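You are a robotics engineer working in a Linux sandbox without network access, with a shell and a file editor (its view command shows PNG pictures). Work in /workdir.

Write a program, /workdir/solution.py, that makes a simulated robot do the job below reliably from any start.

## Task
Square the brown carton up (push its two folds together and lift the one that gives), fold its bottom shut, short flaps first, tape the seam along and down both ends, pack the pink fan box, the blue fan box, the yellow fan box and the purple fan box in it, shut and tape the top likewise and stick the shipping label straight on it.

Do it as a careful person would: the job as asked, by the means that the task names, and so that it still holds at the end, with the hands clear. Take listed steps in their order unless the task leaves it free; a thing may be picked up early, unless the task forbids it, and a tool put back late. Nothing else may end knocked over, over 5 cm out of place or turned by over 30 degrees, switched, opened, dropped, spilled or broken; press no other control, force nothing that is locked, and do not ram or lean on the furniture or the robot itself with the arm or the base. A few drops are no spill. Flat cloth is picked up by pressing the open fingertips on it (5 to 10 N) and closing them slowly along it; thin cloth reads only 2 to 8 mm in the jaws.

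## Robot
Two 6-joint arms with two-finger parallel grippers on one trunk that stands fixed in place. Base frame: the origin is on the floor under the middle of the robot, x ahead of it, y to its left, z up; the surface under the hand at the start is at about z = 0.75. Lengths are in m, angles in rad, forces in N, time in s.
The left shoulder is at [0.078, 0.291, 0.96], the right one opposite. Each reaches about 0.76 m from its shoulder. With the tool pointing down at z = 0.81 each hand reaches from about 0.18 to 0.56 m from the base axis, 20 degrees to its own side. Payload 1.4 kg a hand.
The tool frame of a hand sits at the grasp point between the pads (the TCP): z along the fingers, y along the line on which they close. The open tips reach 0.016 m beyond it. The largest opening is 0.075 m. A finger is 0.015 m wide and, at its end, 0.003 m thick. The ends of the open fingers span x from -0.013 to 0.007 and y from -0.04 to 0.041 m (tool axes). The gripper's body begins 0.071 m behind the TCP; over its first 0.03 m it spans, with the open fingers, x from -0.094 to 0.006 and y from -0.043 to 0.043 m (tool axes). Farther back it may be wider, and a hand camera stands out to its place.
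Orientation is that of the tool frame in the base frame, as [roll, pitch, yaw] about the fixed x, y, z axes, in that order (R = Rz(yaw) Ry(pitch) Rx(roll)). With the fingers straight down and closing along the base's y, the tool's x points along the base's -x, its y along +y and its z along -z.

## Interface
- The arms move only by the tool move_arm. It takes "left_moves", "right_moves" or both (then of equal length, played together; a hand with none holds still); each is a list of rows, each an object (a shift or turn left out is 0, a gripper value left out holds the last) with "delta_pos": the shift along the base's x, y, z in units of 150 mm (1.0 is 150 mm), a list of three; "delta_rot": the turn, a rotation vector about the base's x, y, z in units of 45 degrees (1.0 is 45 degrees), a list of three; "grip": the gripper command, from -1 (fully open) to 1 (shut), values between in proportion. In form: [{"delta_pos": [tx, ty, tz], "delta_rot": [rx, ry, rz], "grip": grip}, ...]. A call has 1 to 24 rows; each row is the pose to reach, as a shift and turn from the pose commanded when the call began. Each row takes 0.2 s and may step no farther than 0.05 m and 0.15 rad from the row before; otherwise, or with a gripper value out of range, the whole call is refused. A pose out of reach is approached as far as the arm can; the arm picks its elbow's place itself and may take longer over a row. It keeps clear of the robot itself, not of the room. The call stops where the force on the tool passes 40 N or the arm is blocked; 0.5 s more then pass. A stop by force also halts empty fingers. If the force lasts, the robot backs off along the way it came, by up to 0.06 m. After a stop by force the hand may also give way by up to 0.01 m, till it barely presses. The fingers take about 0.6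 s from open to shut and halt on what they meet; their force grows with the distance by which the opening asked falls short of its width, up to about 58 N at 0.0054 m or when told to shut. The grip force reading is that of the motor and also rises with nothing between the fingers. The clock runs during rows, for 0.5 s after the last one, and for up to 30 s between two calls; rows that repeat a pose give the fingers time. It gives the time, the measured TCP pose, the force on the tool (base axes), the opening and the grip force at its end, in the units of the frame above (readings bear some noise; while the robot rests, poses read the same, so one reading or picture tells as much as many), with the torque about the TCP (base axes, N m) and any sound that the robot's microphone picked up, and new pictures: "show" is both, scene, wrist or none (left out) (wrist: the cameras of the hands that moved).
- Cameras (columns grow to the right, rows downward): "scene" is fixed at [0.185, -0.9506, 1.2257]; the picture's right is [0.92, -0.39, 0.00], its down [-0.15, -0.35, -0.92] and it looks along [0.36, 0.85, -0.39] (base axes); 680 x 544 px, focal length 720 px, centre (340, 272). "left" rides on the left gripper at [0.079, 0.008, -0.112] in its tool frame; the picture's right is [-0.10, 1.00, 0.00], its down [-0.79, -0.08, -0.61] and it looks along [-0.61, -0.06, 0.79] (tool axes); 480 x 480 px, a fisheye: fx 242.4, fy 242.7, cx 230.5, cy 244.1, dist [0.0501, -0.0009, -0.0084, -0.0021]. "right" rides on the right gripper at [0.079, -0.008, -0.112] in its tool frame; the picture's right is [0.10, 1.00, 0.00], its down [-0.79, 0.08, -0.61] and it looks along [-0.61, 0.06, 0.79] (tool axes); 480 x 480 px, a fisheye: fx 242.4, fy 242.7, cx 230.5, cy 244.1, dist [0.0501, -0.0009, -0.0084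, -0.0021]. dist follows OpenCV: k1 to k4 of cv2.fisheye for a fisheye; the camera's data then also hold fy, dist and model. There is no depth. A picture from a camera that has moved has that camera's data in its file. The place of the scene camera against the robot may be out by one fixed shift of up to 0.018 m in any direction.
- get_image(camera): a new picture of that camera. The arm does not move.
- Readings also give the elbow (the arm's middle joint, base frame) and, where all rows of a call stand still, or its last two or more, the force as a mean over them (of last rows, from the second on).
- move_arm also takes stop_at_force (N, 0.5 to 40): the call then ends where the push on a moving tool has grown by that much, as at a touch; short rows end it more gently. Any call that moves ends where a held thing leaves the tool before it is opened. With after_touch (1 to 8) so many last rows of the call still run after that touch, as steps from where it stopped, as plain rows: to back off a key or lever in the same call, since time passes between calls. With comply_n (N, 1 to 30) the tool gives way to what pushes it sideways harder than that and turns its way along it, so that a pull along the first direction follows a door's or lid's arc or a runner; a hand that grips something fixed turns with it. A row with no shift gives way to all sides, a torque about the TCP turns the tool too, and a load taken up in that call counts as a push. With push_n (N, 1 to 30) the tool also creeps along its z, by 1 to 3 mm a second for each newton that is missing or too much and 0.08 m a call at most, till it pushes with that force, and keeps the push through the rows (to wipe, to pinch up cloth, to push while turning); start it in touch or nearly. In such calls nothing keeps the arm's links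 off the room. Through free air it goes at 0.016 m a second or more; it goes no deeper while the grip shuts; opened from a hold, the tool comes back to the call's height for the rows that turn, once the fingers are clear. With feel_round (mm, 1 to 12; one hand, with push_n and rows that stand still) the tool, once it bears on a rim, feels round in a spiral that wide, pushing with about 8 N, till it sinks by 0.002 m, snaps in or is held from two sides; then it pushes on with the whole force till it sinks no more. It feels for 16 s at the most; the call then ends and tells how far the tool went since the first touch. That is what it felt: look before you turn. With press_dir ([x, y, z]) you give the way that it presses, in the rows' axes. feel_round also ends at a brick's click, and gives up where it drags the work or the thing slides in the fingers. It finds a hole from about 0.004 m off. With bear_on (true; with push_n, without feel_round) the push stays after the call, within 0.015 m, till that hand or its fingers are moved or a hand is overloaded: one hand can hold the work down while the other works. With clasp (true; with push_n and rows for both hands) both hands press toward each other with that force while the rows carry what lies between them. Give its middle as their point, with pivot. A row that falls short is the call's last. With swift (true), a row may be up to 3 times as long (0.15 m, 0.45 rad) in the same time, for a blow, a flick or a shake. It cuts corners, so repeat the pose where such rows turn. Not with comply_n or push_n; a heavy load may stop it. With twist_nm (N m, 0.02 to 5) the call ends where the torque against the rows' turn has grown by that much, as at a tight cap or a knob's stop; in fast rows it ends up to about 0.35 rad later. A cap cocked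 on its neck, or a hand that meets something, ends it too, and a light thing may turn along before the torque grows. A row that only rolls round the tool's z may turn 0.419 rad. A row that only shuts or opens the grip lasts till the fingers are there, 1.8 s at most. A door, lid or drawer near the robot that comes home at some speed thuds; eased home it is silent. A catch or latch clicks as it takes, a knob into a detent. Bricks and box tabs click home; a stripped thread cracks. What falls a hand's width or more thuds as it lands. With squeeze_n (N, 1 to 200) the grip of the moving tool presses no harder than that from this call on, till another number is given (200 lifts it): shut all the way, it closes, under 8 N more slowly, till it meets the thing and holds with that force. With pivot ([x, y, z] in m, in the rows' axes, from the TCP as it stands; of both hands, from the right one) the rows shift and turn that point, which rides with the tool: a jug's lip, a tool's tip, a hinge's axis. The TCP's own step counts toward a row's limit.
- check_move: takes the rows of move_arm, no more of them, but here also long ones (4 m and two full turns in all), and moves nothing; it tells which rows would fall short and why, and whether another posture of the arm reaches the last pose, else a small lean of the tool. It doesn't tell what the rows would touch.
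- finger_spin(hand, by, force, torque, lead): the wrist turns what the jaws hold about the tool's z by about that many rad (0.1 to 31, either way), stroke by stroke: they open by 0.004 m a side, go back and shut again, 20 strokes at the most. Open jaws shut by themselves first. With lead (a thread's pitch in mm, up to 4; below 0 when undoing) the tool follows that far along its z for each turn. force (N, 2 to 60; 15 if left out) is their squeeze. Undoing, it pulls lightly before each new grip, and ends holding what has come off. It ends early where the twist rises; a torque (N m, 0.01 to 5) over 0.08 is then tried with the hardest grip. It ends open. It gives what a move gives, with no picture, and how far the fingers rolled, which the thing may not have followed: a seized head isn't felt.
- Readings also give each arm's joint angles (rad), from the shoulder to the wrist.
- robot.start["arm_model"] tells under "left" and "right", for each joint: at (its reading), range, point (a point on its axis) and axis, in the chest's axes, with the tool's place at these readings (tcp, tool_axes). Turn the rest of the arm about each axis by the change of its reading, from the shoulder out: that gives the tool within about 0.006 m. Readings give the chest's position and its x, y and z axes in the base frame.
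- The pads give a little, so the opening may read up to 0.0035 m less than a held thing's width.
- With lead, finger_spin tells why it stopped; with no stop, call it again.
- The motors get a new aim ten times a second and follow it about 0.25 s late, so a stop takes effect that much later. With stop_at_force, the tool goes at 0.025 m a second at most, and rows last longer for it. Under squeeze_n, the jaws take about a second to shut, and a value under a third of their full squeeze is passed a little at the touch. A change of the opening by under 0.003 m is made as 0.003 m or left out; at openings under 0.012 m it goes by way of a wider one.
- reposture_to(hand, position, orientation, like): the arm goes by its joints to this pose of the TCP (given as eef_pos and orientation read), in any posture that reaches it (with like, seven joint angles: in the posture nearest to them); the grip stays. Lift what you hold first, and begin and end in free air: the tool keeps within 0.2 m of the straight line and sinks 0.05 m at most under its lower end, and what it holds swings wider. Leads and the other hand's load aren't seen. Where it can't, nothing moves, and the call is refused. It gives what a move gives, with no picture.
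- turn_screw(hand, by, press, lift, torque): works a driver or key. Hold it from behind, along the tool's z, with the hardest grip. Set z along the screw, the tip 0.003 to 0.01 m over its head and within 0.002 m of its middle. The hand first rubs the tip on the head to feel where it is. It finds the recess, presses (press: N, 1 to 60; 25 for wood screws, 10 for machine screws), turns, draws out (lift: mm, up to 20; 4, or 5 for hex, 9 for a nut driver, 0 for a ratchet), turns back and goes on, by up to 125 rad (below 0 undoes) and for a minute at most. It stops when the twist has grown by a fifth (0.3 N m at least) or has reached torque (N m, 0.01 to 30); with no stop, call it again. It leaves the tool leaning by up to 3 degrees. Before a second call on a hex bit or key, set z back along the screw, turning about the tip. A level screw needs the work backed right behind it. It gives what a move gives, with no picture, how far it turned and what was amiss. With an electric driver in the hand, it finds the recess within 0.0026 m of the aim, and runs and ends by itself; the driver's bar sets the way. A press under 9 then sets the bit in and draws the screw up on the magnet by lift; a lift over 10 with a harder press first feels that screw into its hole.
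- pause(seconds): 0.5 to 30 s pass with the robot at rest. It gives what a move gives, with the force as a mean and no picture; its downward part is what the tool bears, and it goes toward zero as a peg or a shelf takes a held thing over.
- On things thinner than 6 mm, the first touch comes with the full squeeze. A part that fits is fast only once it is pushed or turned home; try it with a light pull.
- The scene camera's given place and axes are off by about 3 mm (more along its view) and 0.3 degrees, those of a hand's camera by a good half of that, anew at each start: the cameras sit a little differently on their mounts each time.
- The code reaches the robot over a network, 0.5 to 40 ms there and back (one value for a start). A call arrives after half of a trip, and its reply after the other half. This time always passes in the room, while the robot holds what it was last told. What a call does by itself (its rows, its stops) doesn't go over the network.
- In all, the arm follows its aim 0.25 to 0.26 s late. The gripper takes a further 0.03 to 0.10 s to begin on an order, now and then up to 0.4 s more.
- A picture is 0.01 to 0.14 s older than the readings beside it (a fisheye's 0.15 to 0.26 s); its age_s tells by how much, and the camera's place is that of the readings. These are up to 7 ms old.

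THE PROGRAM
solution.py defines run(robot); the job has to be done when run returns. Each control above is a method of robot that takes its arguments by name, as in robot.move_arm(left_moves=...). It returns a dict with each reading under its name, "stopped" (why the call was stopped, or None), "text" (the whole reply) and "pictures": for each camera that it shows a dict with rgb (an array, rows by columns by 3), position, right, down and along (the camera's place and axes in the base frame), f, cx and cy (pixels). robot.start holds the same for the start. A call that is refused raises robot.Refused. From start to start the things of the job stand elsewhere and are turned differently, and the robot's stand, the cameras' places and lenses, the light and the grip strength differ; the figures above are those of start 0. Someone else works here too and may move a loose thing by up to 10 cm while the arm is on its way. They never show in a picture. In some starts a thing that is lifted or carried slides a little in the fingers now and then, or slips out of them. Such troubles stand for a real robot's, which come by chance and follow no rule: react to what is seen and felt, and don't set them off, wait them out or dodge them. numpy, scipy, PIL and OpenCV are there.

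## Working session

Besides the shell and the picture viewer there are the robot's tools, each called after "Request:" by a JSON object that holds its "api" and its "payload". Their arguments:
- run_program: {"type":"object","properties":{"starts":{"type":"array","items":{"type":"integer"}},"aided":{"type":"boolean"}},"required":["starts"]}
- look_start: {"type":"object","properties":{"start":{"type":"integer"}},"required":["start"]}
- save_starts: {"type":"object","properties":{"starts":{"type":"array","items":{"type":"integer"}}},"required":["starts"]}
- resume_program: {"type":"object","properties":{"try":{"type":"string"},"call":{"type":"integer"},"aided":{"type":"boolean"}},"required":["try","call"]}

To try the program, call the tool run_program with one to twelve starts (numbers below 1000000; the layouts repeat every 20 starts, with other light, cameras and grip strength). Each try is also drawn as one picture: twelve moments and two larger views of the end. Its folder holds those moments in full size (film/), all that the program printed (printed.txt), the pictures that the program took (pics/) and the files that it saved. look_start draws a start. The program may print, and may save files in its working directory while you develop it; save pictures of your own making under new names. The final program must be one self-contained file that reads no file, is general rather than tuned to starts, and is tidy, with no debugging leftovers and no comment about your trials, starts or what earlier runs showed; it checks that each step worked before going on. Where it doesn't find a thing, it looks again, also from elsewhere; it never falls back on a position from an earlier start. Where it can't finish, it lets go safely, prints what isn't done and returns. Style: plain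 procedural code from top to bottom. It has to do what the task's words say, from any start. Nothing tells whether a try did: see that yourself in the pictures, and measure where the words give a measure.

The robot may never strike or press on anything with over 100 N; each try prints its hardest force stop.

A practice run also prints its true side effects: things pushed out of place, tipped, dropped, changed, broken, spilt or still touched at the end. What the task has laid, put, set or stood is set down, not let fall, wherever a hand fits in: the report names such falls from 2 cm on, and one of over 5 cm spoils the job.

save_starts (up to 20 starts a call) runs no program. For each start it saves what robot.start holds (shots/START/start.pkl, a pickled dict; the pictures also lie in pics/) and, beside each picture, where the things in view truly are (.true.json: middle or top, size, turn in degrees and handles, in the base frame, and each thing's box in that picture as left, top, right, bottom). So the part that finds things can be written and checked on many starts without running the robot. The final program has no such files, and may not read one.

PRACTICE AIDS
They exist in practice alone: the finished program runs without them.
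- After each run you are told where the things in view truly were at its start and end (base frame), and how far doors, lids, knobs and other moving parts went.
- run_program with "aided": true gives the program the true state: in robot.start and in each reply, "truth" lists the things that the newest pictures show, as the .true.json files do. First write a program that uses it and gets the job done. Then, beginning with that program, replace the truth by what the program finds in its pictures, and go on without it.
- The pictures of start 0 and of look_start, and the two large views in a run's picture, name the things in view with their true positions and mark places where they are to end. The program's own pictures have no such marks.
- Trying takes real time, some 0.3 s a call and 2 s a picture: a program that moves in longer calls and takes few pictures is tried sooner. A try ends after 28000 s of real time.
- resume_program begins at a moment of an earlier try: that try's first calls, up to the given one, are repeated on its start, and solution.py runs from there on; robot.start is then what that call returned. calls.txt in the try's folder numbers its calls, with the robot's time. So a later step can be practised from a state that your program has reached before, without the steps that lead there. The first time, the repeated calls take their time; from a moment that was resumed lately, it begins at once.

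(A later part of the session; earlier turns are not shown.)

View /workdir/start0/pics/000_scene.png

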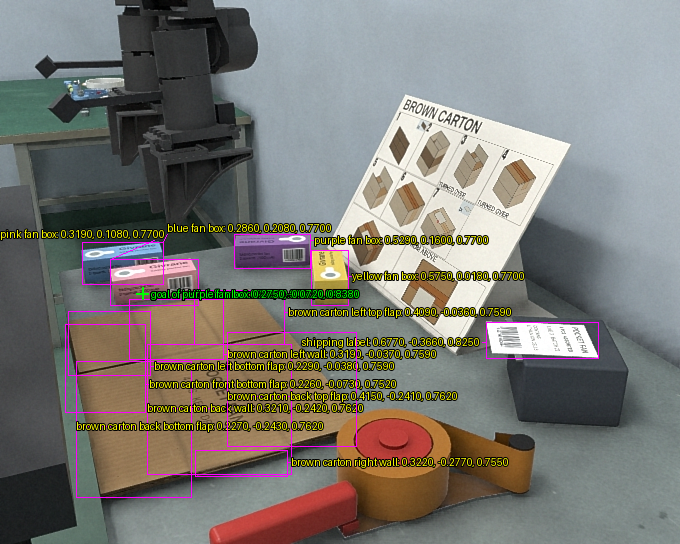

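```bash
cd /workdir && wc -l parts/*.py && cat parts/p0_head.py parts/p1_arm.py
```

```text
   54 parts/dev.py
   91 parts/p0_head.py
  389 parts/p1_arm.py
  145 parts/p2_cam.py
  189 parts/p3_see.py
  278 parts/p4_things.py
  156 parts/p5_carton.py
  123 parts/p6_clasp.py
  126 parts/p7_flaps.py
  109 parts/p8_tape.py
  128 parts/p9_pack.py
    1 parts/pz_run.py
 1789 total
"""Erects a flat carton, tapes its bottom, packs four fan boxes, tapes its top and labels it.

Lengths are in m and forces in N. Joint angles are in rad, all other angles in degrees.
A pose is (position, axes); the pose of a hand is that of the point between its fingertips.
"""
from itertools import product
from types import SimpleNamespace as Record

import cv2
import numpy as np
from scipy import sparse
from scipy.spatial.transform import Rotation

HANDS = ('left', 'right')
SIDE = {'left': 1, 'right': -1}
OTHER = {'left': 'right', 'right': 'left'}
TABLE = .75
UP = np.array([0, 0, 1.])
NONE = np.zeros(3)
DOWN = np.diag([-1., 1, -1])

BOX = np.array([.125, .05, .04])
FEEDER = np.array([.118, .12, .075])
FLAT_TOP = .013

link = Record(robot=None, reply=None)
arms = {}
things = {}


class Stuck(Exception):
    """A step cannot be finished."""


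# ---------------------------------------------------------------- geometry

def vec(*values):
    return np.array(values, float)


def unit(v):
    return np.asarray(v, float) / np.linalg.norm(v, axis=-1, keepdims=True)


def turned(rotation_vector):
    return cv2.Rodrigues(np.asarray(rotation_vector, float))[0]


def turn_of(R):
    return Rotation.from_matrix(R).as_rotvec()


def sin(angle):
    return np.sin(np.radians(angle))


def cos(angle):
    return np.cos(np.radians(angle))


def Rx(angle):
    c, s = cos(angle), sin(angle)
    return np.array([[1, 0, 0], [0, c, -s], [0, s, c]])


def Ry(angle):
    c, s = cos(angle), sin(angle)
    return np.array([[c, 0, s], [0, 1, 0], [-s, 0, c]])


def Rz(angle):
    c, s = cos(angle), sin(angle)
    return np.array([[c, -s, 0], [s, c, 0], [0, 0, 1]])


def heading(v):
    return np.degrees(np.arctan2(v[1], v[0]))


def wrapped(angle, period=360):
    return (angle + period / 2) % period - period / 2


def shifted(pose, shift):
    return (pose[0] + shift, *pose[1:])


def block(centre, R, size):
    return np.asarray(centre, float), R, np.asarray(size, float) / 2


# ---------------------------------------------------------------- the arms: kinematics and shape

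SHOULDER = {'left': vec(.06, .3, .96), 'right': vec(.06, -.3, .96)}
UPPER, FORE, FORE_BEND, WRIST = .264, .2523, .2402, .0739
TIP = vec(-.001, 0, .016)
HAND = vec(.0442, 0, .1665) + TIP
LOW = vec(-2.5, -1.536, .035, -1.536, -1.536, -2.059)
HIGH = vec(2.5, 2.059, 3.054, 1.536, 1.536, 2.059)
STIFFNESS = vec(80, 80, 80, 10, 10, 10)
SWEEP = vec(.4, .4, .35, .25, .2, .12)
LENS = {hand: vec(.079, .008 * SIDE[hand], -.112) - TIP for hand in HANDS}
WIDEST = .075
APART = .035

FINGER = np.array([(x, thick / 2, z, thick / 2 + .001)
                   for z, back, thick in ((-.003, -.009, .004), (-.016, -.009, .008), (-.031, -.013, .011),
                                          (-.046, -.021, .015), (-.061, -.039, .019), (-.078, -.082, .022))
                   for x in np.linspace(back, .008 - thick / 2, 2 + int(-back / .025))])
BODY = np.array([(x, y, -.098, .012) for x in (-.069, -.043, -.017) for y in (-.032, .032)]
                + [(-.043, 0, z, .031) for z in (-.121, -.151, -.1825)]
                + [(x, 0, -.134, .01) for x in (0, .025, .05)] + [(.089, 0, -.138, .022)])
FINGERTIPS = np.r_[np.tile(FINGER[:, 2] > -.02, 2), np.zeros(len(BODY) + 17, bool)]
FIXED = [block([0, 0, .835], np.eye(3), [.33, .86, .07]), block([-.04, 0, 1.2], np.eye(3), [.08, .08, .8])]
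TABLE_TOP = block([.6, 0, TABLE - .05], np.eye(3), [1, 3, .1])


def joints_for(hand, p, R):
    """Joint angles for one pose or a stack of poses, and the room (rad) left to the nearest limit."""
    w = p - R @ HAND - SHOULDER[hand]
    yaw = np.arctan2(w[..., 1], w[..., 0])
    c, s = np.cos(yaw)[..., None], np.sin(yaw)[..., None]
    out, side = c * R[..., 0, :] + s * R[..., 1, :], c * R[..., 1, :] - s * R[..., 0, :]
    dip = np.arctan2(-R[..., 2, 2], out[..., 2])
    off_axis = np.hypot(w[..., 0], w[..., 1])
    r = off_axis - .02 - WRIST * np.cos(dip)
    z = w[..., 2] + WRIST * np.sin(dip)
    d = np.hypot(r, z)
    lift = np.pi / 2 - np.arctan2(z, r) - np.arccos(np.clip((UPPER ** 2 + d * d - FORE ** 2) / (2 * UPPER * d), -1, 1))
    elbow = np.pi + FORE_BEND - np.arccos(np.clip((UPPER ** 2 + FORE ** 2 - d * d) / (2 * UPPER * FORE), -1, 1))
    q = np.stack([yaw, lift, elbow, dip + np.pi / 2 - lift - elbow, np.arcsin(np.clip(side[..., 2], -1, 1)),
                  np.arctan2(side[..., 0], side[..., 1])], -1)
    return q, np.minimum(np.minimum(q - LOW, HIGH - q).min(-1), np.minimum(UPPER + FORE - d, off_axis - .09) * 10)


def hand_at(hand, q):
    """The pose for joint angles, and the Jacobian (rows: shift, turn)."""
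    yaw, lift, elbow, pitch, swing, roll = q
    out, side = vec(np.cos(yaw), np.sin(yaw), 0), vec(-np.sin(yaw), np.cos(yaw), 0)
    angles = vec(lift, lift + elbow - FORE_BEND, lift + elbow + pitch, lift + elbow + pitch + np.pi / 2)[:, None]
    upper, fore, ahead, under = np.sin(angles) * out + np.cos(angles) * UP
    joints = SHOULDER[hand] + np.cumsum([NONE, .02 * out, UPPER * upper, FORE * fore, WRIST * ahead, NONE], axis=0)
    z = np.cos(swing) * ahead + np.sin(swing) * side
    across = np.cos(swing) * side - np.sin(swing) * ahead
    R = np.array([np.cos(roll) * under + np.sin(roll) * across, np.cos(roll) * across - np.sin(roll) * under, z]).T
    p = joints[-1] + R @ HAND
    axes = np.array([UP, side, side, side, -under, z])
    return p, R, np.vstack([np.cross(axes, p - joints).T, axes.T])


def own_weight(q):
    """The torque that the arm's weight puts on each joint."""
    lift, elbow, pitch, swing = q[1:5]
    ahead = lift + elbow + pitch
    wrist = (.855 + .574 * np.cos(swing)) * np.sin(ahead)
    fore = wrist + 4.54 * np.sin(lift + elbow - FORE_BEND)
    return vec(0, fore + 7.46 * np.sin(lift), fore, wrist, .574 * np.sin(swing) * np.cos(ahead), 0)


def error_terms(torque):
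    """What the joint readings miss grows with these terms: an offset, flex and backlash."""
    return np.array([np.ones(6), torque, np.tanh(torque / .2)])


def arm_shape(hand, q, opening, load=None):
    """Balls (x, y, z, radius) of the load, fingers, hand, forearm and upper arm for each row of joint angles."""
    yaw, lift, elbow, pitch, swing, roll = np.atleast_2d(q).T[:, :, None]
    out = np.cos(yaw) * [1, 0, 0] + np.sin(yaw) * [0, 1, 0]
    side = np.cos(yaw) * [0, 1, 0] - np.sin(yaw) * [1, 0, 0]

    def way(angle):
        return np.sin(angle) * out + np.cos(angle) * UP

    root = SHOULDER[hand] + .02 * out
    fore_end = root + UPPER * way(lift) + FORE * way(lift + elbow - FORE_BEND)
    ahead, under = way(lift + elbow + pitch), way(lift + elbow + pitch + np.pi / 2)
    z = np.cos(swing) * ahead + np.sin(swing) * side
    across = np.cos(swing) * side - np.sin(swing) * ahead
    axes = np.stack([np.cos(roll) * under + np.sin(roll) * across, np.cos(roll) * across - np.sin(roll) * under, z], 1)
    own = np.vstack([np.zeros((0, 4)) if load is None else load.balls]
                    + [(FINGER + [0, opening / 2, 0, 0]) * [1, s, 1, 1] for s in (-1, 1)] + [BODY])
    wrist = fore_end + WRIST * ahead
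    at = np.concatenate([wrist[:, None] + (own[:, :3] + HAND) @ axes,
                         np.stack([wrist - .05 * under, wrist - .04 * ahead - .02 * under, fore_end], 1),
                         fore_end[:, None] - np.linspace(.045, .245, 6)[:, None] * way(lift + elbow)[:, None],
                         root[:, None] + np.linspace(UPPER, 0, 7)[:, None] * way(lift)[:, None],
                         (root - .02 * out - .05 * UP)[:, None]], 1)
    radius = np.r_[own[:, 3], .033, .03, .037, [.033] * 6, [.038] * 7, .045]
    return np.concatenate([at, np.broadcast_to(radius[:, None], at.shape[:2] + (1,))], 2)


def gap_to_blocks(balls, blocks):
    gap = np.ones(balls.shape[:-2])
    for centre, R, half in blocks:
        d = np.abs((balls[..., :3] - centre) @ R) - half
        outside = np.sqrt((np.maximum(d, 0) ** 2).sum(-1)) + np.minimum(d.max(-1), 0)
        gap = np.minimum(gap, (outside - balls[..., 3]).min(-1))
    return gap


def gap_between(a, b):
    square = ((a[..., :3] ** 2).sum(-1)[..., :, None] + (b[..., :3] ** 2).sum(-1)[..., None, :]
              - 2 * a[..., :3] @ np.swapaxes(b[..., :3], -1, -2))
    return (np.sqrt(np.maximum(square, 0)) - a[..., :, None, 3] - b[..., None, :, 3]).min((-1, -2))


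def gap_to_robot(balls):
    """The gap between an arm and its own links or the trunk."""
    return np.min([gap_to_blocks(balls[:, :-2], FIXED), gap_between(balls[:, :-17], balls[:, -8:]),
                   gap_between(balls[:, :-24], balls[:, -14:-8]) + .01,
                   gap_between(balls[:, -18:-17], balls[:, -14:-8]) + .015], axis=0)


# ---------------------------------------------------------------- the arms: readings and moves

def reading(hand):
    R = Rotation.from_euler('xyz', link.reply[hand + '_orientation']).as_matrix()
    return np.array(link.reply[hand + '_eef_pos']), R


def strained(hand):
    """The joint angles as read, and the torques that the world puts on the joints."""
    tcp, R = reading(hand)
    q = joints_for(hand, tcp + R @ TIP, R)[0]
    force = felt(hand)
    moment = link.reply[hand + '_moment'] - np.cross(R @ TIP, force)
    return q, hand_at(hand, q)[2].T @ np.r_[force, moment] * (np.linalg.norm(force) > 2)


def read_joints(hand):
    """The joint angles as read, and the terms of their error."""
    q, torque = strained(hand)
    return q, error_terms(own_weight(q) + torque)


def corrected(hand, q, terms):
    """The true pose for joint readings, and the Jacobian."""
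    arm = arms[hand]
    p, R, J = hand_at(hand, q + (arm.errors * terms).sum(0))
    tilt = turned(arm.base[3:])
    return SHOULDER[hand] + arm.base[:3] + tilt @ (p - SHOULDER[hand]), tilt @ R, J


def pose(hand):
    return corrected(hand, *read_joints(hand))[:2]


def felt(hand):
    return np.array(link.reply[hand + '_force'], float)


def jaws(hand):
    return link.reply[hand + '_gripper_width']


def shape_now(hand):
    return arm_shape(hand, joints_for(hand, *pose(hand))[0], jaws(hand), arms[hand].load)


def resync(hand):
    """Works out what a hand is commanded to do from where it is and what it feels."""
    arm = arms[hand]
    q, torque = strained(hand)
    p, R, _ = hand_at(hand, q - torque / STIFFNESS)
    force = -felt(hand) * torque.any() - (arm.load.weight if arm.load else 0) * UP
    arm.sent, arm.goal, arm.trim = (p - R @ TIP, R), (*pose(hand), force), NONE


def connect(robot):
    link.robot, link.reply = robot, robot.start
    things.clear()
    for hand in HANDS:
        arms[hand] = Record(errors=USUAL_ERRORS.copy(), base=USUAL_BASE, mount=np.zeros(6), load=None)
        resync(hand)


def aim(hand, p, R, force):
    """The TCP pose to command so that the soft arm stands at a pose, bears its load and exerts a force."""
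    arm = arms[hand]
    back = turned(-arm.base[3:])
    q, room = joints_for(hand, SHOULDER[hand] + back @ (p + arm.trim - SHOULDER[hand] - arm.base[:3]), back @ R)
    if room < -.05:
        raise Stuck('the %s hand cannot reach %s' % (hand, p.round(3)))
    wrench = np.r_[force, NONE]
    if arm.load:
        lift = arm.load.weight * UP
        wrench = np.r_[force + lift, np.cross(R @ arm.load.point, force) + np.cross(R @ arm.load.centre, lift)]
    torque = hand_at(hand, q)[2].T @ wrench
    q = q + torque / STIFFNESS - (arm.errors * error_terms(own_weight(q) - torque)).sum(0)
    p, R, _ = hand_at(hand, np.clip(q, LOW + .01, HIGH - .01))
    return p - R @ TIP, R


def commanded_shape(hand, p, R, force=NONE):
    """The arm as it would stand if nothing held it back; the robot keeps these shapes of its arms apart."""
    tcp, R = aim(hand, p, R, force)
    return arm_shape(hand, joints_for(hand, tcp + R @ TIP, R)[0], .02)[0]


def send(goals, grip=None, show=None, **options):
    """Plays rows of (position, axes, force) for each hand. Tells whether they all ran."""
    count = len(next(iter(goals.values())))
    for first in range(0, count, 24):
        call, last = dict(options), {}
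        for hand, rows in goals.items():
            p0, R0 = arms[hand].sent
            aims = [aim(hand, *row) for row in rows[first:first + 24]]
            jaw = {'grip': float(np.clip(1 - 2 * grip[hand] / WIDEST, -1, 1))} if hand in (grip or {}) else {}
            call[hand + '_moves'] = [dict(jaw, delta_pos=((p - p0) / .15).tolist(),
                                          delta_rot=(turn_of(R @ R0.T) / (np.pi / 4)).tolist()) for p, R in aims]
            last[hand] = aims[-1], rows[first:first + 24][-1]
        if show and first + 24 >= count:
            call['show'] = show
        link.reply = link.robot.move_arm(**call)
        for hand in goals:
            arms[hand].sent, arms[hand].goal = last[hand]
        short = [line for line in link.reply['text'].split('\n') if 'out of reach' in line]
        halted = [hand for hand in HANDS if link.reply['stopped'] or any(line.startswith(hand) for line in short)]
        for hand in halted:
            resync(hand)
        if halted:
            return False
    return True


def blend(a, b, share):
    return a[0] + (b[0] - a[0]) * share, turned(turn_of(b[1] @ a[1].T) * share) @ a[1], a[2] + (b[2] - a[2]) * share


def stride(a, b, step):
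    """The length of the row from one pose to the next, as a share of what is allowed."""
    return max(np.linalg.norm(b[0] - a[0]) / step, np.linalg.norm(turn_of(b[1] @ a[1].T)) / min(.145, .03 + step * 3))


def move(step=.03, hold=0, grip=None, show=None, squeeze=None, **ways):
    """Moves the named hands together along straight lines through poses, each with an optional force to exert."""
    ways = {hand: way if isinstance(way, list) else [way] for hand, way in ways.items()}
    ways = {hand: [arms[hand].goal] + [(*goal, NONE)[:3] for goal in way] for hand, way in ways.items()}
    rows, sent = {hand: [] for hand in ways}, {hand: arms[hand].sent for hand in ways}
    for leg in range(len(next(iter(ways.values()))) - 1):
        count = 1
        while True:
            part = {hand: [blend(*way[leg:leg + 2], (i + 1) / count) for i in range(count)] for hand, way in ways.items()}
            aims = {hand: [aim(hand, *row) for row in [ways[hand][leg]] + part[hand]] for hand in ways}
            longest = max(stride(a, b, step) for line in aims.values() for a, b in zip(line, line[1:]))
            if longest <= 1 and all(stride(sent[hand], aims[hand][1], .049) <= 1 for hand in ways) or count > 200:
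                break
            count = max(count + 1, int(np.ceil(count * longest)))
        for hand in ways:
            rows[hand] += part[hand]
            sent[hand] = aims[hand][-1]
    rows = {hand: line + line[-1:] * hold for hand, line in rows.items()}
    return send(rows, grip, show, **({'squeeze_n': squeeze} if squeeze else {}))


def set_jaws(squeeze=None, **openings):
    return move(grip=openings, squeeze=squeeze, **{hand: arms[hand].goal for hand in openings})


def wait(seconds):
    link.reply = link.robot.pause(seconds=seconds)


def settle(*hands):
    """Makes up for what hands in free air have come to rest off their goals."""
    for _ in range(3):
        off = {hand: arms[hand].goal[0] - pose(hand)[0] for hand in hands}
        off = {hand: miss for hand, miss in off.items() if .0015 < np.linalg.norm(miss) < .02}
        if not off:
            return
        for hand in off:
            arms[hand].trim = np.clip(arms[hand].trim + off[hand] * .8, -.01, .01)
        move(**{hand: arms[hand].goal for hand in off})


def behind(hand):
    return np.linalg.norm(arms[hand].goal[0] - pose(hand)[0])


def route(hand, goal, blocks, opening):
    """A clear way to a pose as rows of joint angles, found by growing two random trees toward each other."""
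    ends = np.array([joints_for(hand, *end[:2])[0] for end in (arms[hand].goal, goal)])
    neighbour = shape_now(OTHER[hand])

    def gaps(q):
        balls = arm_shape(hand, q, opening, arms[hand].load)
        wrist_out = np.sin(q[:, 1:4].cumsum(1) - [0, FORE_BEND, 0]) @ [UPPER, FORE, WRIST]
        return np.min([gap_to_blocks(balls, blocks + [TABLE_TOP]), gap_between(balls, neighbour) - .015,
                       gap_to_robot(balls) + .008, wrist_out - .07], axis=0)

    def line(a, b):
        return np.linspace(a, b, int(np.linalg.norm((b - a) * SWEEP) / .015) + 2)

    def clear(a, b):
        q = line(a, b)
        away = np.linalg.norm((q[:, None] - ends) * SWEEP, axis=2)
        return (gaps(q) > np.minimum(room, (at_ends + .15 * away).min(1) - .004)).all()

    at_ends, room = gaps(ends), .02
    if clear(*ends):
        return line(*ends)
    chance = np.random.default_rng(0)
    trees, found = [[[ends[0]]], [[ends[1]]]], []
    for n in range(2000):
        room = room if found else np.interp(n, [300, 1500], [.02, .004])
        mine, theirs = trees[n % 2], trees[1 - n % 2]
        way = mine[int(len(mine) * chance.random() ** 2)]
        q = way[-1] + (ends[1 - n % 2] - way[-1]) * chance.random() / 2
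        q = q + chance.normal(0, chance.choice([.02, .05, .09]), 6) / SWEEP
        q = np.clip(q, LOW + [0, 0, .5, .08, .15, .08], HIGH - [0, 0, .1, .08, .15, .08])
        if clear(way[-1], q):
            mine.append(way + [q])
            for rest in sorted(theirs, key=lambda other: np.linalg.norm((other[-1] - q) * SWEEP))[:3]:
                if clear(q, rest[-1]):
                    found.append((mine[-1] + rest[::-1])[::1 - 2 * (n % 2)])
        if len(found) > 12:
            break
    if not found:
        raise Stuck('there is no clear way for the %s hand' % hand)
    best = min(found, key=lambda way: np.linalg.norm(np.diff(way, axis=0) * SWEEP, axis=1).sum())
    return np.vstack([best[:1]] + [line(a, b)[1:] for a, b in zip(best, best[1:])])


def travel(hand, goal, opening=None, step=.04, blocks=None):
    """Takes a hand through free air to a pose, around all that is known to stand about."""
    for _ in range(3):
        q = route(hand, goal, obstacles() if blocks is None else blocks, max(jaws(hand), opening or 0))
        fine = [(*hand_at(hand, a + (b - a) * s)[:2], NONE) for a, b in zip(q, q[1:]) for s in (0, .33, .67)]
        fine.append((*goal[:2], NONE))
        if arms[hand].goal[2].any():
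            move(**{hand: arms[hand].goal[:2]})
        rows = fine[:1]
        for now, then in zip(fine[1:], fine[2:]):
            if stride(rows[-1], then, step) > .95:
                rows.append(now)
        if send({hand: rows + fine[-1:]}, None if opening is None else {hand: opening}):
            if arms[hand].load or np.linalg.norm(pose(hand)[0] - goal[0]) < .02:
                return
            resync(hand)
    raise Stuck('the %s arm is held up on its way' % hand)


def option(hand, poses, blocks, opening=0., load=None, **details):
    """One way of using a hand: its poses, its balls in them, and the room (m) that they leave it."""
    q, room = joints_for(hand, np.array([p[0] for p in poses]), np.array([p[1] for p in poses]))
    choice = Record(hand=hand, poses=poses, opening=opening, room=(room.min() - .04) / 8, balls=None, bonus=0)
    vars(choice).update(details)
    if choice.room > 0:
        choice.balls = balls = arm_shape(hand, q, opening, load)
        choice.room = min(choice.room, gap_to_blocks(balls, blocks).min(), gap_to_blocks(balls[:, -30:], [TABLE_TOP]).min())
    if choice.room > 0:
        choice.room = min(choice.room, gap_to_robot(balls).min())
    return choice


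def merit(choice):
    return min(choice.room, .03) + choice.bonus


def ranked(choices):
    return sorted((choice for choice in choices if choice.room > 0), key=merit, reverse=True)


def pairings(lefts, rights):
    """Ways of using both hands at once that keep the arms apart."""
    pairs = []
    for left, right in product(ranked(lefts)[:12], ranked(rights)[:12]):
        both = min(len(left.poses), len(right.poses))
        apart = gap_between(left.balls[:both, -30:], right.balls[:both, -30:]).min() - APART
        pairs.append(Record(left=left, right=right, room=min(left.room, right.room, apart),
                            bonus=left.bonus + right.bonus + (min(left.room, .03) + min(right.room, .03)) / 10))
    return pairs


def best_of(choices, what):
    for choice in ranked(choices):
        return choice
    raise Stuck('there is no room to ' + what)
```

```bash
cd /workdir && cat parts/p4_things.py parts/p5_carton.py
```

```text
# ---------------------------------------------------------------- the things on the table

REST = {'left': (50, -25, 125, 45, 0, 0), 'right': (-35, -25, 125, 45, 0, 0)}
TOUR = {'left': [(35, 35, 95, 80, -40, -30), (15, 35, 90, 55, -60, -80), (45, 50, 55, 15, -70, 35),
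                 (-60, 60, 60, -40, 35, -60), (-45, 45, 55, 70, 35, 90), (-60, -35, 110, 60, 10, 55),
                 (-35, -20, 100, 75, 20, -90), (0, -30, 150, 45, -60, -105), (45, 0, 160, -40, -75, 95)],
        'right': [(60, -20, 110, 75, -25, 105), (35, -20, 110, 75, -20, -90), (60, 5, 125, 30, -50, -105),
                  (55, 30, 95, 75, -45, -40), (60, 50, 50, 35, -65, 95), (-15, 40, 70, 75, 50, -105),
                  (-40, -5, 105, 65, 20, 0), (-40, 10, 130, 55, 60, 75), (-45, 10, 150, -75, 20, -40)]}
BOXES = ('pink', 'blue', 'yellow', 'purple')
FLAT = vec(.272, .416, .011)
LABEL = vec(.114, .076, 0)
ROLL_AT, HANDLE_AT, HANDLE = vec(-.105, .059, 0), vec(-.235, .034, 0), vec(.13, .022, .034)
GUN_HEIGHT = TABLE + .029
GUN_COLOURS = ('red', 'orange')


def obstacles(*but):
    return [b for name, thing in things.items() if name not in but for b in thing.blocks]


def rest(*hands):
    for hand in hands:
        travel(hand, hand_at(hand, np.radians(REST[hand]))[:2])


def box_at(x, y, angle, z=TABLE + BOX[2] / 2):
    return Record(at=vec(x, y, z), place=vec(x, y, angle), R=Rz(angle), blocks=[block([x, y, z], Rz(angle), BOX)])


def gun_at(at, R):
    """The gun's origin is the middle of its roller; its x runs from the handle to there, its y toward the roll."""
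    parts = ((ROLL_AT, [.1, .1, .058]), ([-.03, .01, 0], [.085, .05, .058]), (HANDLE_AT, HANDLE))
    return Record(at=at, R=R, place=vec(*(at + R @ HANDLE_AT)[:2], heading(R[:, 0])),
                  blocks=[block(at + R @ centre, R, size) for centre, size in parts])


def gun_lying(x, y, angle):
    """The gun on its side, with the middle of its handle at x, y."""
    return gun_at(vec(x, y, GUN_HEIGHT) - Rz(angle) @ HANDLE_AT, Rz(angle))


def gun_bodies(gun):
    tail = block(gun.at + gun.R @ [-.055, -.004, 0], gun.R @ Rz(-10), [.11, .003, .048])
    return [solid(gun.blocks[2]), solid(tail), drum(gun.at + gun.R @ ROLL_AT, gun.R, .053, .05)]


def label_at(x, y, angle):
    """The label on its feeder; its x points away from the end that hangs over."""
    at, R = vec(x, y, TABLE + FEEDER[2]), Rz(angle)
    return Record(at=at, R=R, place=vec(x, y, angle),
                  blocks=[block(at + R @ [.027, 0, -FEEDER[2] / 2], R, FEEDER), block(at, R, LABEL)])


def flat_at(x, y, angle):
    return Record(at=vec(x, y, TABLE), place=vec(x, y, angle), R=Rz(angle),
                  blocks=[block([x, y, TABLE + .0065], Rz(angle), FLAT)])


def leaflet_block(foot, middle, angle=0, width=.44):
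    R = Rz(angle) @ Ry(30)
    return block(vec(foot, middle, TABLE) + R @ [.1, 0, .153], R, [.2, width, .306])


def find_box(colour, views, known):
    images = [cv2.morphologyEx(evidence(view, [colour]), cv2.MORPH_CLOSE, np.ones((5, 5))) for view in views]
    start = spot_from_above(views, images, BOX[:2], TABLE + .03, known)
    x, match = fit(lambda x: [solid(box_at(*x).blocks[0])], [start] + known, [.006, .006, 6], views, images)
    return box_at(*x), match


def find_flat(views, known):
    images = [evidence(view, ['brown']) for view in views]
    start = spot_from_above(views, images, FLAT[:2], TABLE + FLAT_TOP, known)
    x, match = fit(lambda x: [solid(block(flat_at(*x).at + Rz(x[2]) @ (FLAT * [u, v, 0] + .0065 * UP), Rz(x[2]), FLAT / [2, 3, 1]))
                              for u, v in product((-.25, .25), (-1 / 3, 0, 1 / 3))], [start] + known, [.004, .004, 2],
                   views, images)
    return flat_at(*x), match


def find_gun(views, known):
    images = [evidence(view, GUN_COLOURS) for view in views]
    roll = np.r_[spot_from_above(views, images, (.08, .08), GUN_HEIGHT + .02, known)[:2], 0]
    start = max((vec(*(roll + Rz(angle) @ (HANDLE_AT - ROLL_AT))[:2], angle) for angle in range(-180, 180, 8)),
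                key=lambda x: covered(views, images, gun_bodies(gun_lying(*x))))
    x, match = fit(lambda x: gun_bodies(gun_lying(*x)), [start] + known, [.006, .006, 4], views, images)
    return gun_lying(*x), match


def whiteness(view):
    """1 where a pixel is much lighter than the table, -1 where it is not."""
    light = np.log(cv2.GaussianBlur(view.rgb.min(-1).astype(np.float32), (0, 0), .7) + 3)
    light = cv2.morphologyEx(light, cv2.MORPH_CLOSE, np.ones((5, 5))) - arms[view.hand].light
    score = np.clip((light - .25) * 5, -1, 1)
    return np.float32(np.where(hidden(view), np.maximum(score, 0), score))


def find_label(views, known):
    images = [whiteness(view) * (1 - silhouette(view, [solid(things['leaflet'].blocks[0])])) for view in views]
    start = spot_from_above(views, images, LABEL[:2], TABLE + FEEDER[2], known)
    x, match = fit(lambda x: [solid(label_at(*x).blocks[1])], [start] + known, [.004, .004, 4], views, images)
    return label_at(*x), match


def find_leaflet(spots):
    """The leaning board with the instructions, from the many spots on its print."""
    spots = spots[(abs(spots - [.8, .05, .92]) < [.3, .4, .08]).all(1)]
    foot = spots[:, 0] - (spots[:, 2] - TABLE) * np.tan(np.radians(30))
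    on = abs(foot - np.median(foot)) < .025
    slope, base = np.polyfit(spots[on, 1], foot[on], 1)
    middle = np.percentile(spots[on, 1], [2, 98]).mean() - .005
    return Record(blocks=[leaflet_block(base + slope * middle - .003, middle, -np.degrees(slope))])


def find_table(views):
    """The table's near and left edges: beyond them lies the green floor. The next work place is at its right end."""
    xs, ys = np.arange(.16, .56, .005), np.arange(-.5, .5, .005)
    grid = np.stack(np.meshgrid(xs, ys, [TABLE], indexing='ij'), -1)[:, :, 0]
    votes, floor = [], np.float32(TINTS['floor'])
    for view in views:
        tint = cv2.blur(tint_of(view.rgb) - arms[view.hand].grey, (3, 3))
        share = tint @ floor / (floor @ floor)
        lit = np.log(view.rgb.min(-1) + 3.) > arms[view.hand].light - .6
        score = np.where(lit | (np.linalg.norm(tint, axis=-1) > .3), 1, 0) - 2. * (abs(share - 1.1) < .6) * (abs(tint @ [.54, -.84]) < .12)
        votes.append(sampled(view, np.float32(score * ~hidden(view)), grid))
    plan = np.sum(votes, 0) / (np.abs(votes).sum(0) + .5) - .2
    total = plan[::-1].cumsum(0)[::-1].cumsum(1)
    near, left = np.unravel_index(total.argmax(), total.shape)
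    return Record(near=xs[near], left=ys[left], blocks=[block([.6, ys[left] - 1.18, TABLE], np.eye(3), [1, .4, .3])])


def survey():
    """Looks all over the table with both hands, calibrates the arms and finds the things."""
    things['unknown'] = Record(blocks=[block([.6, 0, .79], np.eye(3), [.9, 1.3, .1]), leaflet_block(.54, 0, width=1.2),
                                       block([.6, -.9, TABLE], np.eye(3), [1, .6, .3])])
    rest(*HANDS)
    views = []
    for hand in HANDS:
        for angles in TOUR[hand]:
            travel(hand, hand_at(hand, np.radians(angles))[:2])
            views += snap(hand)
        rest(hand)
    spots = calibrate(views)
    level(spots, views)
    keep('survey', views, spots)  # dev
    take_stock(views, spots)


def take_stock(views, spots):
    learn_grey(views)
    things.clear()
    things.update(leaflet=find_leaflet(spots), table=find_table(views))
    for name in BOXES + ('carton', 'gun', 'label'):
        things[name] = find(name, views, [])[0]


def find(name, views, known):
    """Where a thing lies on the table, and whether the views show it beyond doubt."""
    if name in BOXES:
        thing, match = find_box(name, views, known)
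    else:
        thing, match = {'carton': find_flat, 'gun': find_gun, 'label': find_label}[name](views, known)
    thing.match = match  # dev
    return thing, match > (.25 if name in BOXES else .5)


def find_again(name, hand):
    """Finds a thing anew: from where the hand is, or else from elsewhere."""
    views, before = snap(hand), things[name]
    for _ in range(4):
        thing, sure = find(name, views, [before.place])
        keep(name, views); say('again', name, len(views), '%.2f' % thing.match, I((thing.place - before.place) * [1000, 1000, 1]))  # dev
        if sure and (len(views) > 1 or np.linalg.norm(thing.at - before.at) < .015):
            things[name] = thing
            return thing
        views += look(hand, before.blocks[0][0] + CORNERS * [.1, .1, 0], views, 65)
    raise Stuck('the %s is nowhere to be seen' % name)


# ---------------------------------------------------------------- picking up and setting down

def load_of(grasp, balls, weight, centre, width):
    """A thing as the hand bears it, from the hand's pose in the thing's own axes."""
    p, R = grasp
    return Record(grasp=grasp, balls=np.c_[(balls[:, :3] - p) @ R, balls[:, 3]], weight=weight, centre=(centre - p) @ R,
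                  point=-p @ R, width=width)


def holding(load, at, R):
    """The pose of a hand whose load has this pose."""
    return at + R @ load.grasp[0], R @ load.grasp[1]


def load_pose(hand):
    (p, R), grasp = pose(hand), arms[hand].load.grasp
    return p - R @ grasp[1].T @ grasp[0], R @ grasp[1].T


def grasp_option(hand, load, spots, blocks, opening):
    """Gripping a thing, or letting it go, at each of these spots."""
    poses = [holding(load, spot.at + height * UP, spot.R) for spot in spots for height in (.07, 0)]
    return option(hand, poses, blocks, opening, grip=load)


def holds(hand):
    return abs(jaws(hand) - arms[hand].load.width) < .006


def pick(name, options):
    """Picks a thing up in the best of the ways that a function gives, and tells which that was."""
    for _ in range(6):
        before, choice = things[name], best_of(options(), 'grip the ' + name)
        hand, load = choice.hand, choice.grip
        travel(hand, choice.poses[0], opening=choice.opening)
        settle(hand)
        thing = find_again(name, hand)
        R = Rz(wrapped(thing.place[2] - before.place[2], 180 if name in BOXES else 360)) @ before.R
        above = holding(load, thing.at + .07 * UP, R)
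        if stride(above, arms[hand].goal, .02) > 1:
            continue
        move(**{hand: above})
        move(.012, **{hand: holding(load, thing.at, R)})
        settle(hand)
        say('pick', name, I(pose(hand)[0] - arms[hand].goal[0], 1000), I(felt(hand)), I(choice.room, 1000))  # dev
        if np.linalg.norm(pose(hand)[0] - arms[hand].goal[0]) < .007:
            set_jaws(squeeze=200 if name == 'gun' else 25, **{hand: 0})
            arms[hand].load = load
            say('jaws', I(jaws(hand), 1000), I(pose(hand)[0] - arms[hand].goal[0], 1000))  # dev
            if holds(hand) and move(.012, **{hand: above}) and holds(hand):
                del things[name]
                return choice
            arms[hand].load = None
            set_jaws(**{hand: choice.opening})
        move(.02, **{hand: above})
    raise Stuck('the %s cannot be gripped' % name)


def set_down(hand, name, spot, opening):
    load = arms[hand].load
    above = holding(load, spot.at + .07 * UP, spot.R)
    travel(hand, above, step=.025)
    settle(hand)
    move(.008, **{hand: holding(load, spot.at - .003 * UP, spot.R)})
    say('down', name, I(pose(hand)[0] - arms[hand].goal[0], 1000), I(felt(hand)))  # dev
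    arms[hand].load = None
    move(**{hand: pose(hand)})
    set_jaws(**{hand: opening})
    things[name] = spot
    move(.02, **{hand: above})


def room_for(thing, blocks):
    """The gap between a thing on the table and these blocks or the table's edges."""
    points = np.vstack([solid(b) for b in thing.blocks])
    table = things['table']
    return min(gap_to_blocks(np.pad(points, [(0, 0), (0, 1)]), blocks), thing.blocks[0][0][0] - table.near - .04,
               table.left - .025 - thing.blocks[0][0][1])


def moving_options(name, spots, grips, opening):
    """Ways to take a thing to one of these spots with one of these grips (hand, load)."""
    blocks, options = obstacles(name), []
    usable = ranked(grasp_option(hand, load, [things[name]], blocks, opening) for hand, load in grips)
    for spot, grip in product(ranked(spots), usable):
        choice = grasp_option(grip.hand, grip.grip, [things[name], spot], blocks, opening)
        choice.spot, choice.room, choice.bonus = spot, min(choice.room, spot.room) - .004, spot.bonus
        options += ranked([choice])
        if len(options) > 200:
            break
    return options


def relocate(name, spots, grips, opening):
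    choice = pick(name, lambda: moving_options(name, spots, grips, opening))
    say('to', I(choice.spot.place * [1000, 1000, 1]), choice.hand)  # dev
    set_down(choice.hand, name, choice.spot, opening)


# ---------------------------------------------------------------- the carton: its shape, and finding it

HALF = vec(.087, .122, .05)
FLAP = .086
HINGE = (.051, .047, .051, .047)
FAR, LEFT, NEAR, RIGHT = range(4)
OUTWARD = [Rz(90 * side)[:, 0].round() for side in range(4)]


def carton_at(at, R, shear=90, upper=(0, 0, 0, 0), lower=(0, 0, 0, 0)):
    """The opened carton: y runs along its length, z through it. Flap angles count inward from straight."""
    shape = np.array([[sin(shear), -cos(shear), 0], [0, 1, 0]]) * HALF[:2, None]
    posts = np.array([(1, -1), (1, 1), (-1, 1), (-1, -1), (1, -1)]) @ shape
    walls, flaps = [], []
    for side, (a, b) in enumerate(zip(posts, posts[1:])):
        middle, width, facing = at + R @ (a + b) / 2, np.linalg.norm(b - a), R @ Rz(heading(b - a) - 90)
        walls.append(block(middle, facing, [.004, width, 2 * HINGE[side]]))
        for end, angle in ((facing, upper[side]), (facing @ Rx(180), lower[side])):
            flaps.append(block(middle + end @ (HINGE[side] * UP + Ry(-angle)[:, 2] * FLAP / 2), end @ Ry(-angle),
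                               [.004, width - .004, FLAP]))
    return Record(at=at, R=R, angle=heading(R[:, 1]) - 90, shear=shear, upper=list(upper), lower=list(lower),
                  plates=walls + flaps, blocks=walls + flaps)


def update_carton(**changes):
    known = {name: getattr(things['carton'], name) for name in ('at', 'R', 'shear', 'upper', 'lower')}
    things['carton'] = carton_at(**{**known, **changes})
    return things['carton']


def on_table(carton, x, y, R, **changes):
    """The carton with these axes, resting on the table at x, y."""
    state = {'shear': carton.shear, 'upper': carton.upper, 'lower': carton.lower, **changes}
    lowest = min(centre[2] - abs(axes[2]) @ half for centre, axes, half in carton_at(NONE, R, **state).plates)
    return carton_at(vec(x, y, TABLE - lowest), R, **state)


def find_carton(known, views, flaps=(), shears=False):
    """Fits the carton's place on the table, and if asked its shear and the angles of some upper flaps."""
    flaps = list(flaps)
    leaflet = [solid(things['leaflet'].blocks[0])]
    images = [evidence(view, ['brown']) for view in views]
    images = [np.where(silhouette(view, leaflet) & (image < 0), 2 * image, image) for view, image in zip(views, images)]

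    def model(x):
        upper = np.array(known.upper, float)
        upper[flaps] = x[4:]
        return on_table(known, x[0], x[1], Rz(x[2]) @ known.R, shear=x[3], upper=upper)

    start = [*known.at[:2], 0, known.shear] + [known.upper[side] for side in flaps]
    x, match = fit(lambda x: [plate(p) for p in model(x).plates], [start], [.012, .012, 6, 10 * shears] + [12] * len(flaps),
                   views, images, vec(.05, .05, 20, 20, *[20] * len(flaps)))
    return model(x), match


def see_carton(hands=HANDS, flaps=(), shears=False, steepness=40, others=()):
    """Looks at the carton and notes how it stands."""
    carton = things['carton']
    points = corners_of(block(carton.at, carton.R, [.18, .25, .2]))
    views = look_around(points, hands, steepness)
    keep('carton', views, (flaps, shears))  # dev
    things['carton'], match = find_carton(carton, views, flaps, shears)
    for other in others if match < .85 else ():
        things['carton'], match = max((things['carton'], match), find_carton(other, views, flaps, shears), key=lambda x: x[1])
    c = things['carton']; note('seen', I(c.at, 1000), 'y%.0f s%.0f' % (c.angle, c.shear), I(c.upper), '%.2f' % match)  # dev
    return things['carton']


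# ---------------------------------------------------------------- squaring up

def squaring_options(flat, hand, blocks):
    """Shut fingertips, leaning outward, at one of the two folds."""
    s = SIDE[hand]
    for x, lean, pitch in product((0, -.015, .015, -.03, .03), (30, 26), (15, 5, 25, 35)):
        R = flat.R @ Rx(-s * lean) @ Ry(-pitch) @ DOWN
        poses = [(flat.at + flat.R @ [x, s * (FLAT[1] / 2 + out), z], R) for out, z in ((.008, .05), (.008, 0), (-.01, 0))]
        if hand == 'right':
            poses += [raising_pose(poses[1][0] + flat.R @ [0, .18, 0], flat.R, R, angle) for angle in (45, 90, 135)]
        yield option(hand, poses, blocks, x=x, bonus=(lean - 30) / 1000 - abs(x) / 8 - abs(pitch - 15) / 3000)


def raising_pose(hinge, C, R, angle):
    """The right fingertips while the wall that they lift stands at this angle; they slip under its edge on the way."""
    under = np.interp(angle, [25, 55], [0, .02])
    slope = max(angle, 60)
    return hinge + C @ [0, -.172 * cos(angle) + under * cos(slope), .172 * sin(angle) - under * sin(slope)], R


def span():
    return np.linalg.norm(pose('left')[0] - pose('right')[0])


def raise_fold(height):
    """Pushes the two folds together, with the right fingertips at this height, and lifts the fold that gives."""
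    flat = things['carton']
    C = flat.R
    pairs = pairings(*[squaring_options(flat, hand, obstacles('carton')) for hand in HANDS])
    plan = best_of([pair for pair in pairs if abs(pair.left.x - pair.right.x) < .02], 'push the folds')
    for choice in (plan.left, plan.right):
        travel(choice.hand, choice.poses[0], opening=.002)
    settle(*HANDS)
    left, right = plan.left.poses[1], plan.right.poses[1]
    move(.01, left=shifted(left, -.003 * UP), right=shifted(right, -.003 * UP))
    ground = {hand: pose(hand)[0][2] - TABLE for hand in HANDS}
    note('touch', I(list(ground.values()), 1000), plan.left.x, plan.right.x, I(plan.room, 1000))  # dev
    left, right = shifted(left, ground['left'] * UP), shifted(right, (ground['right'] + height) * UP)
    for _ in range(4):
        move(.01, left=left, right=right)
        move(.004, left=shifted(left, C @ [0, -.012, 0]), right=shifted(right, C @ [0, .018, 0]))
        miss = right[0][2] - pose('right')[0][2]
        note('miss', I(miss, 1e4), I(span(), 1000))  # dev
        if abs(miss) < .001:
            break
        arms['right'].trim = arms['right'].trim + miss * UP
    left, right = [(pose(hand)[0], R) for hand, (_, R) in zip(HANDS, (left, right))]
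    hinge = right[0] + C @ [0, .172, -.006]

    def push(angle, force):
        along = force * C @ unit([0, .244 + .172 * cos(angle), -.172 * sin(angle)])
        move(.01, left=(*left, along * [-1, -1, .3] - 2 * UP), right=(*raising_pose(hinge, C, right[1], angle), along))
        note(angle, force, I(span(), 1000), I(C.T @ (pose('left')[0] - left[0]), 1000), I(C.T @ (pose('right')[0] - arms['right'].goal[0]), 1000))  # dev
        return np.linalg.norm(felt('right')) > force / 2

    gives = False
    if push(2, 5) and push(3, 10):
        width = span()
        for force in (12, 15, 18, 21):
            if not push(32, force):
                break
            gives = span() < width - .009
            if gives:
                break
    if gives:
        for angle, force in ((45, 6), (60, 2), (75, 1), (92, 0)):
            push(angle, force)
    else:
        push(32, 0)
    move(left=shifted(left, C @ [0, .02, 0] - .07 * left[1][:, 2]))
    move(left=shifted(arms['left'].goal, C @ [0, .1, .03]))
    if gives:
        move(.015, right=[raising_pose(hinge, C, right[1], angle) for angle in (105, 120, OVERBEND)])
        wait(10)
        note('over')  # dev
        move(.015, right=[raising_pose(hinge, C, right[1], angle) for angle in (120, 105, 90, 75)])
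        note('back')  # dev
        things['carton'] = carton_at(hinge + C @ [-plan.right.x, .122, 0], C @ Ry(-90))
    move(right=shifted(arms['right'].goal, C @ [0, -.05, .03]))
    return gives


def square_up():
    raise_fold(.005)
    see_carton(shears=True)


OVERBEND = 133
```

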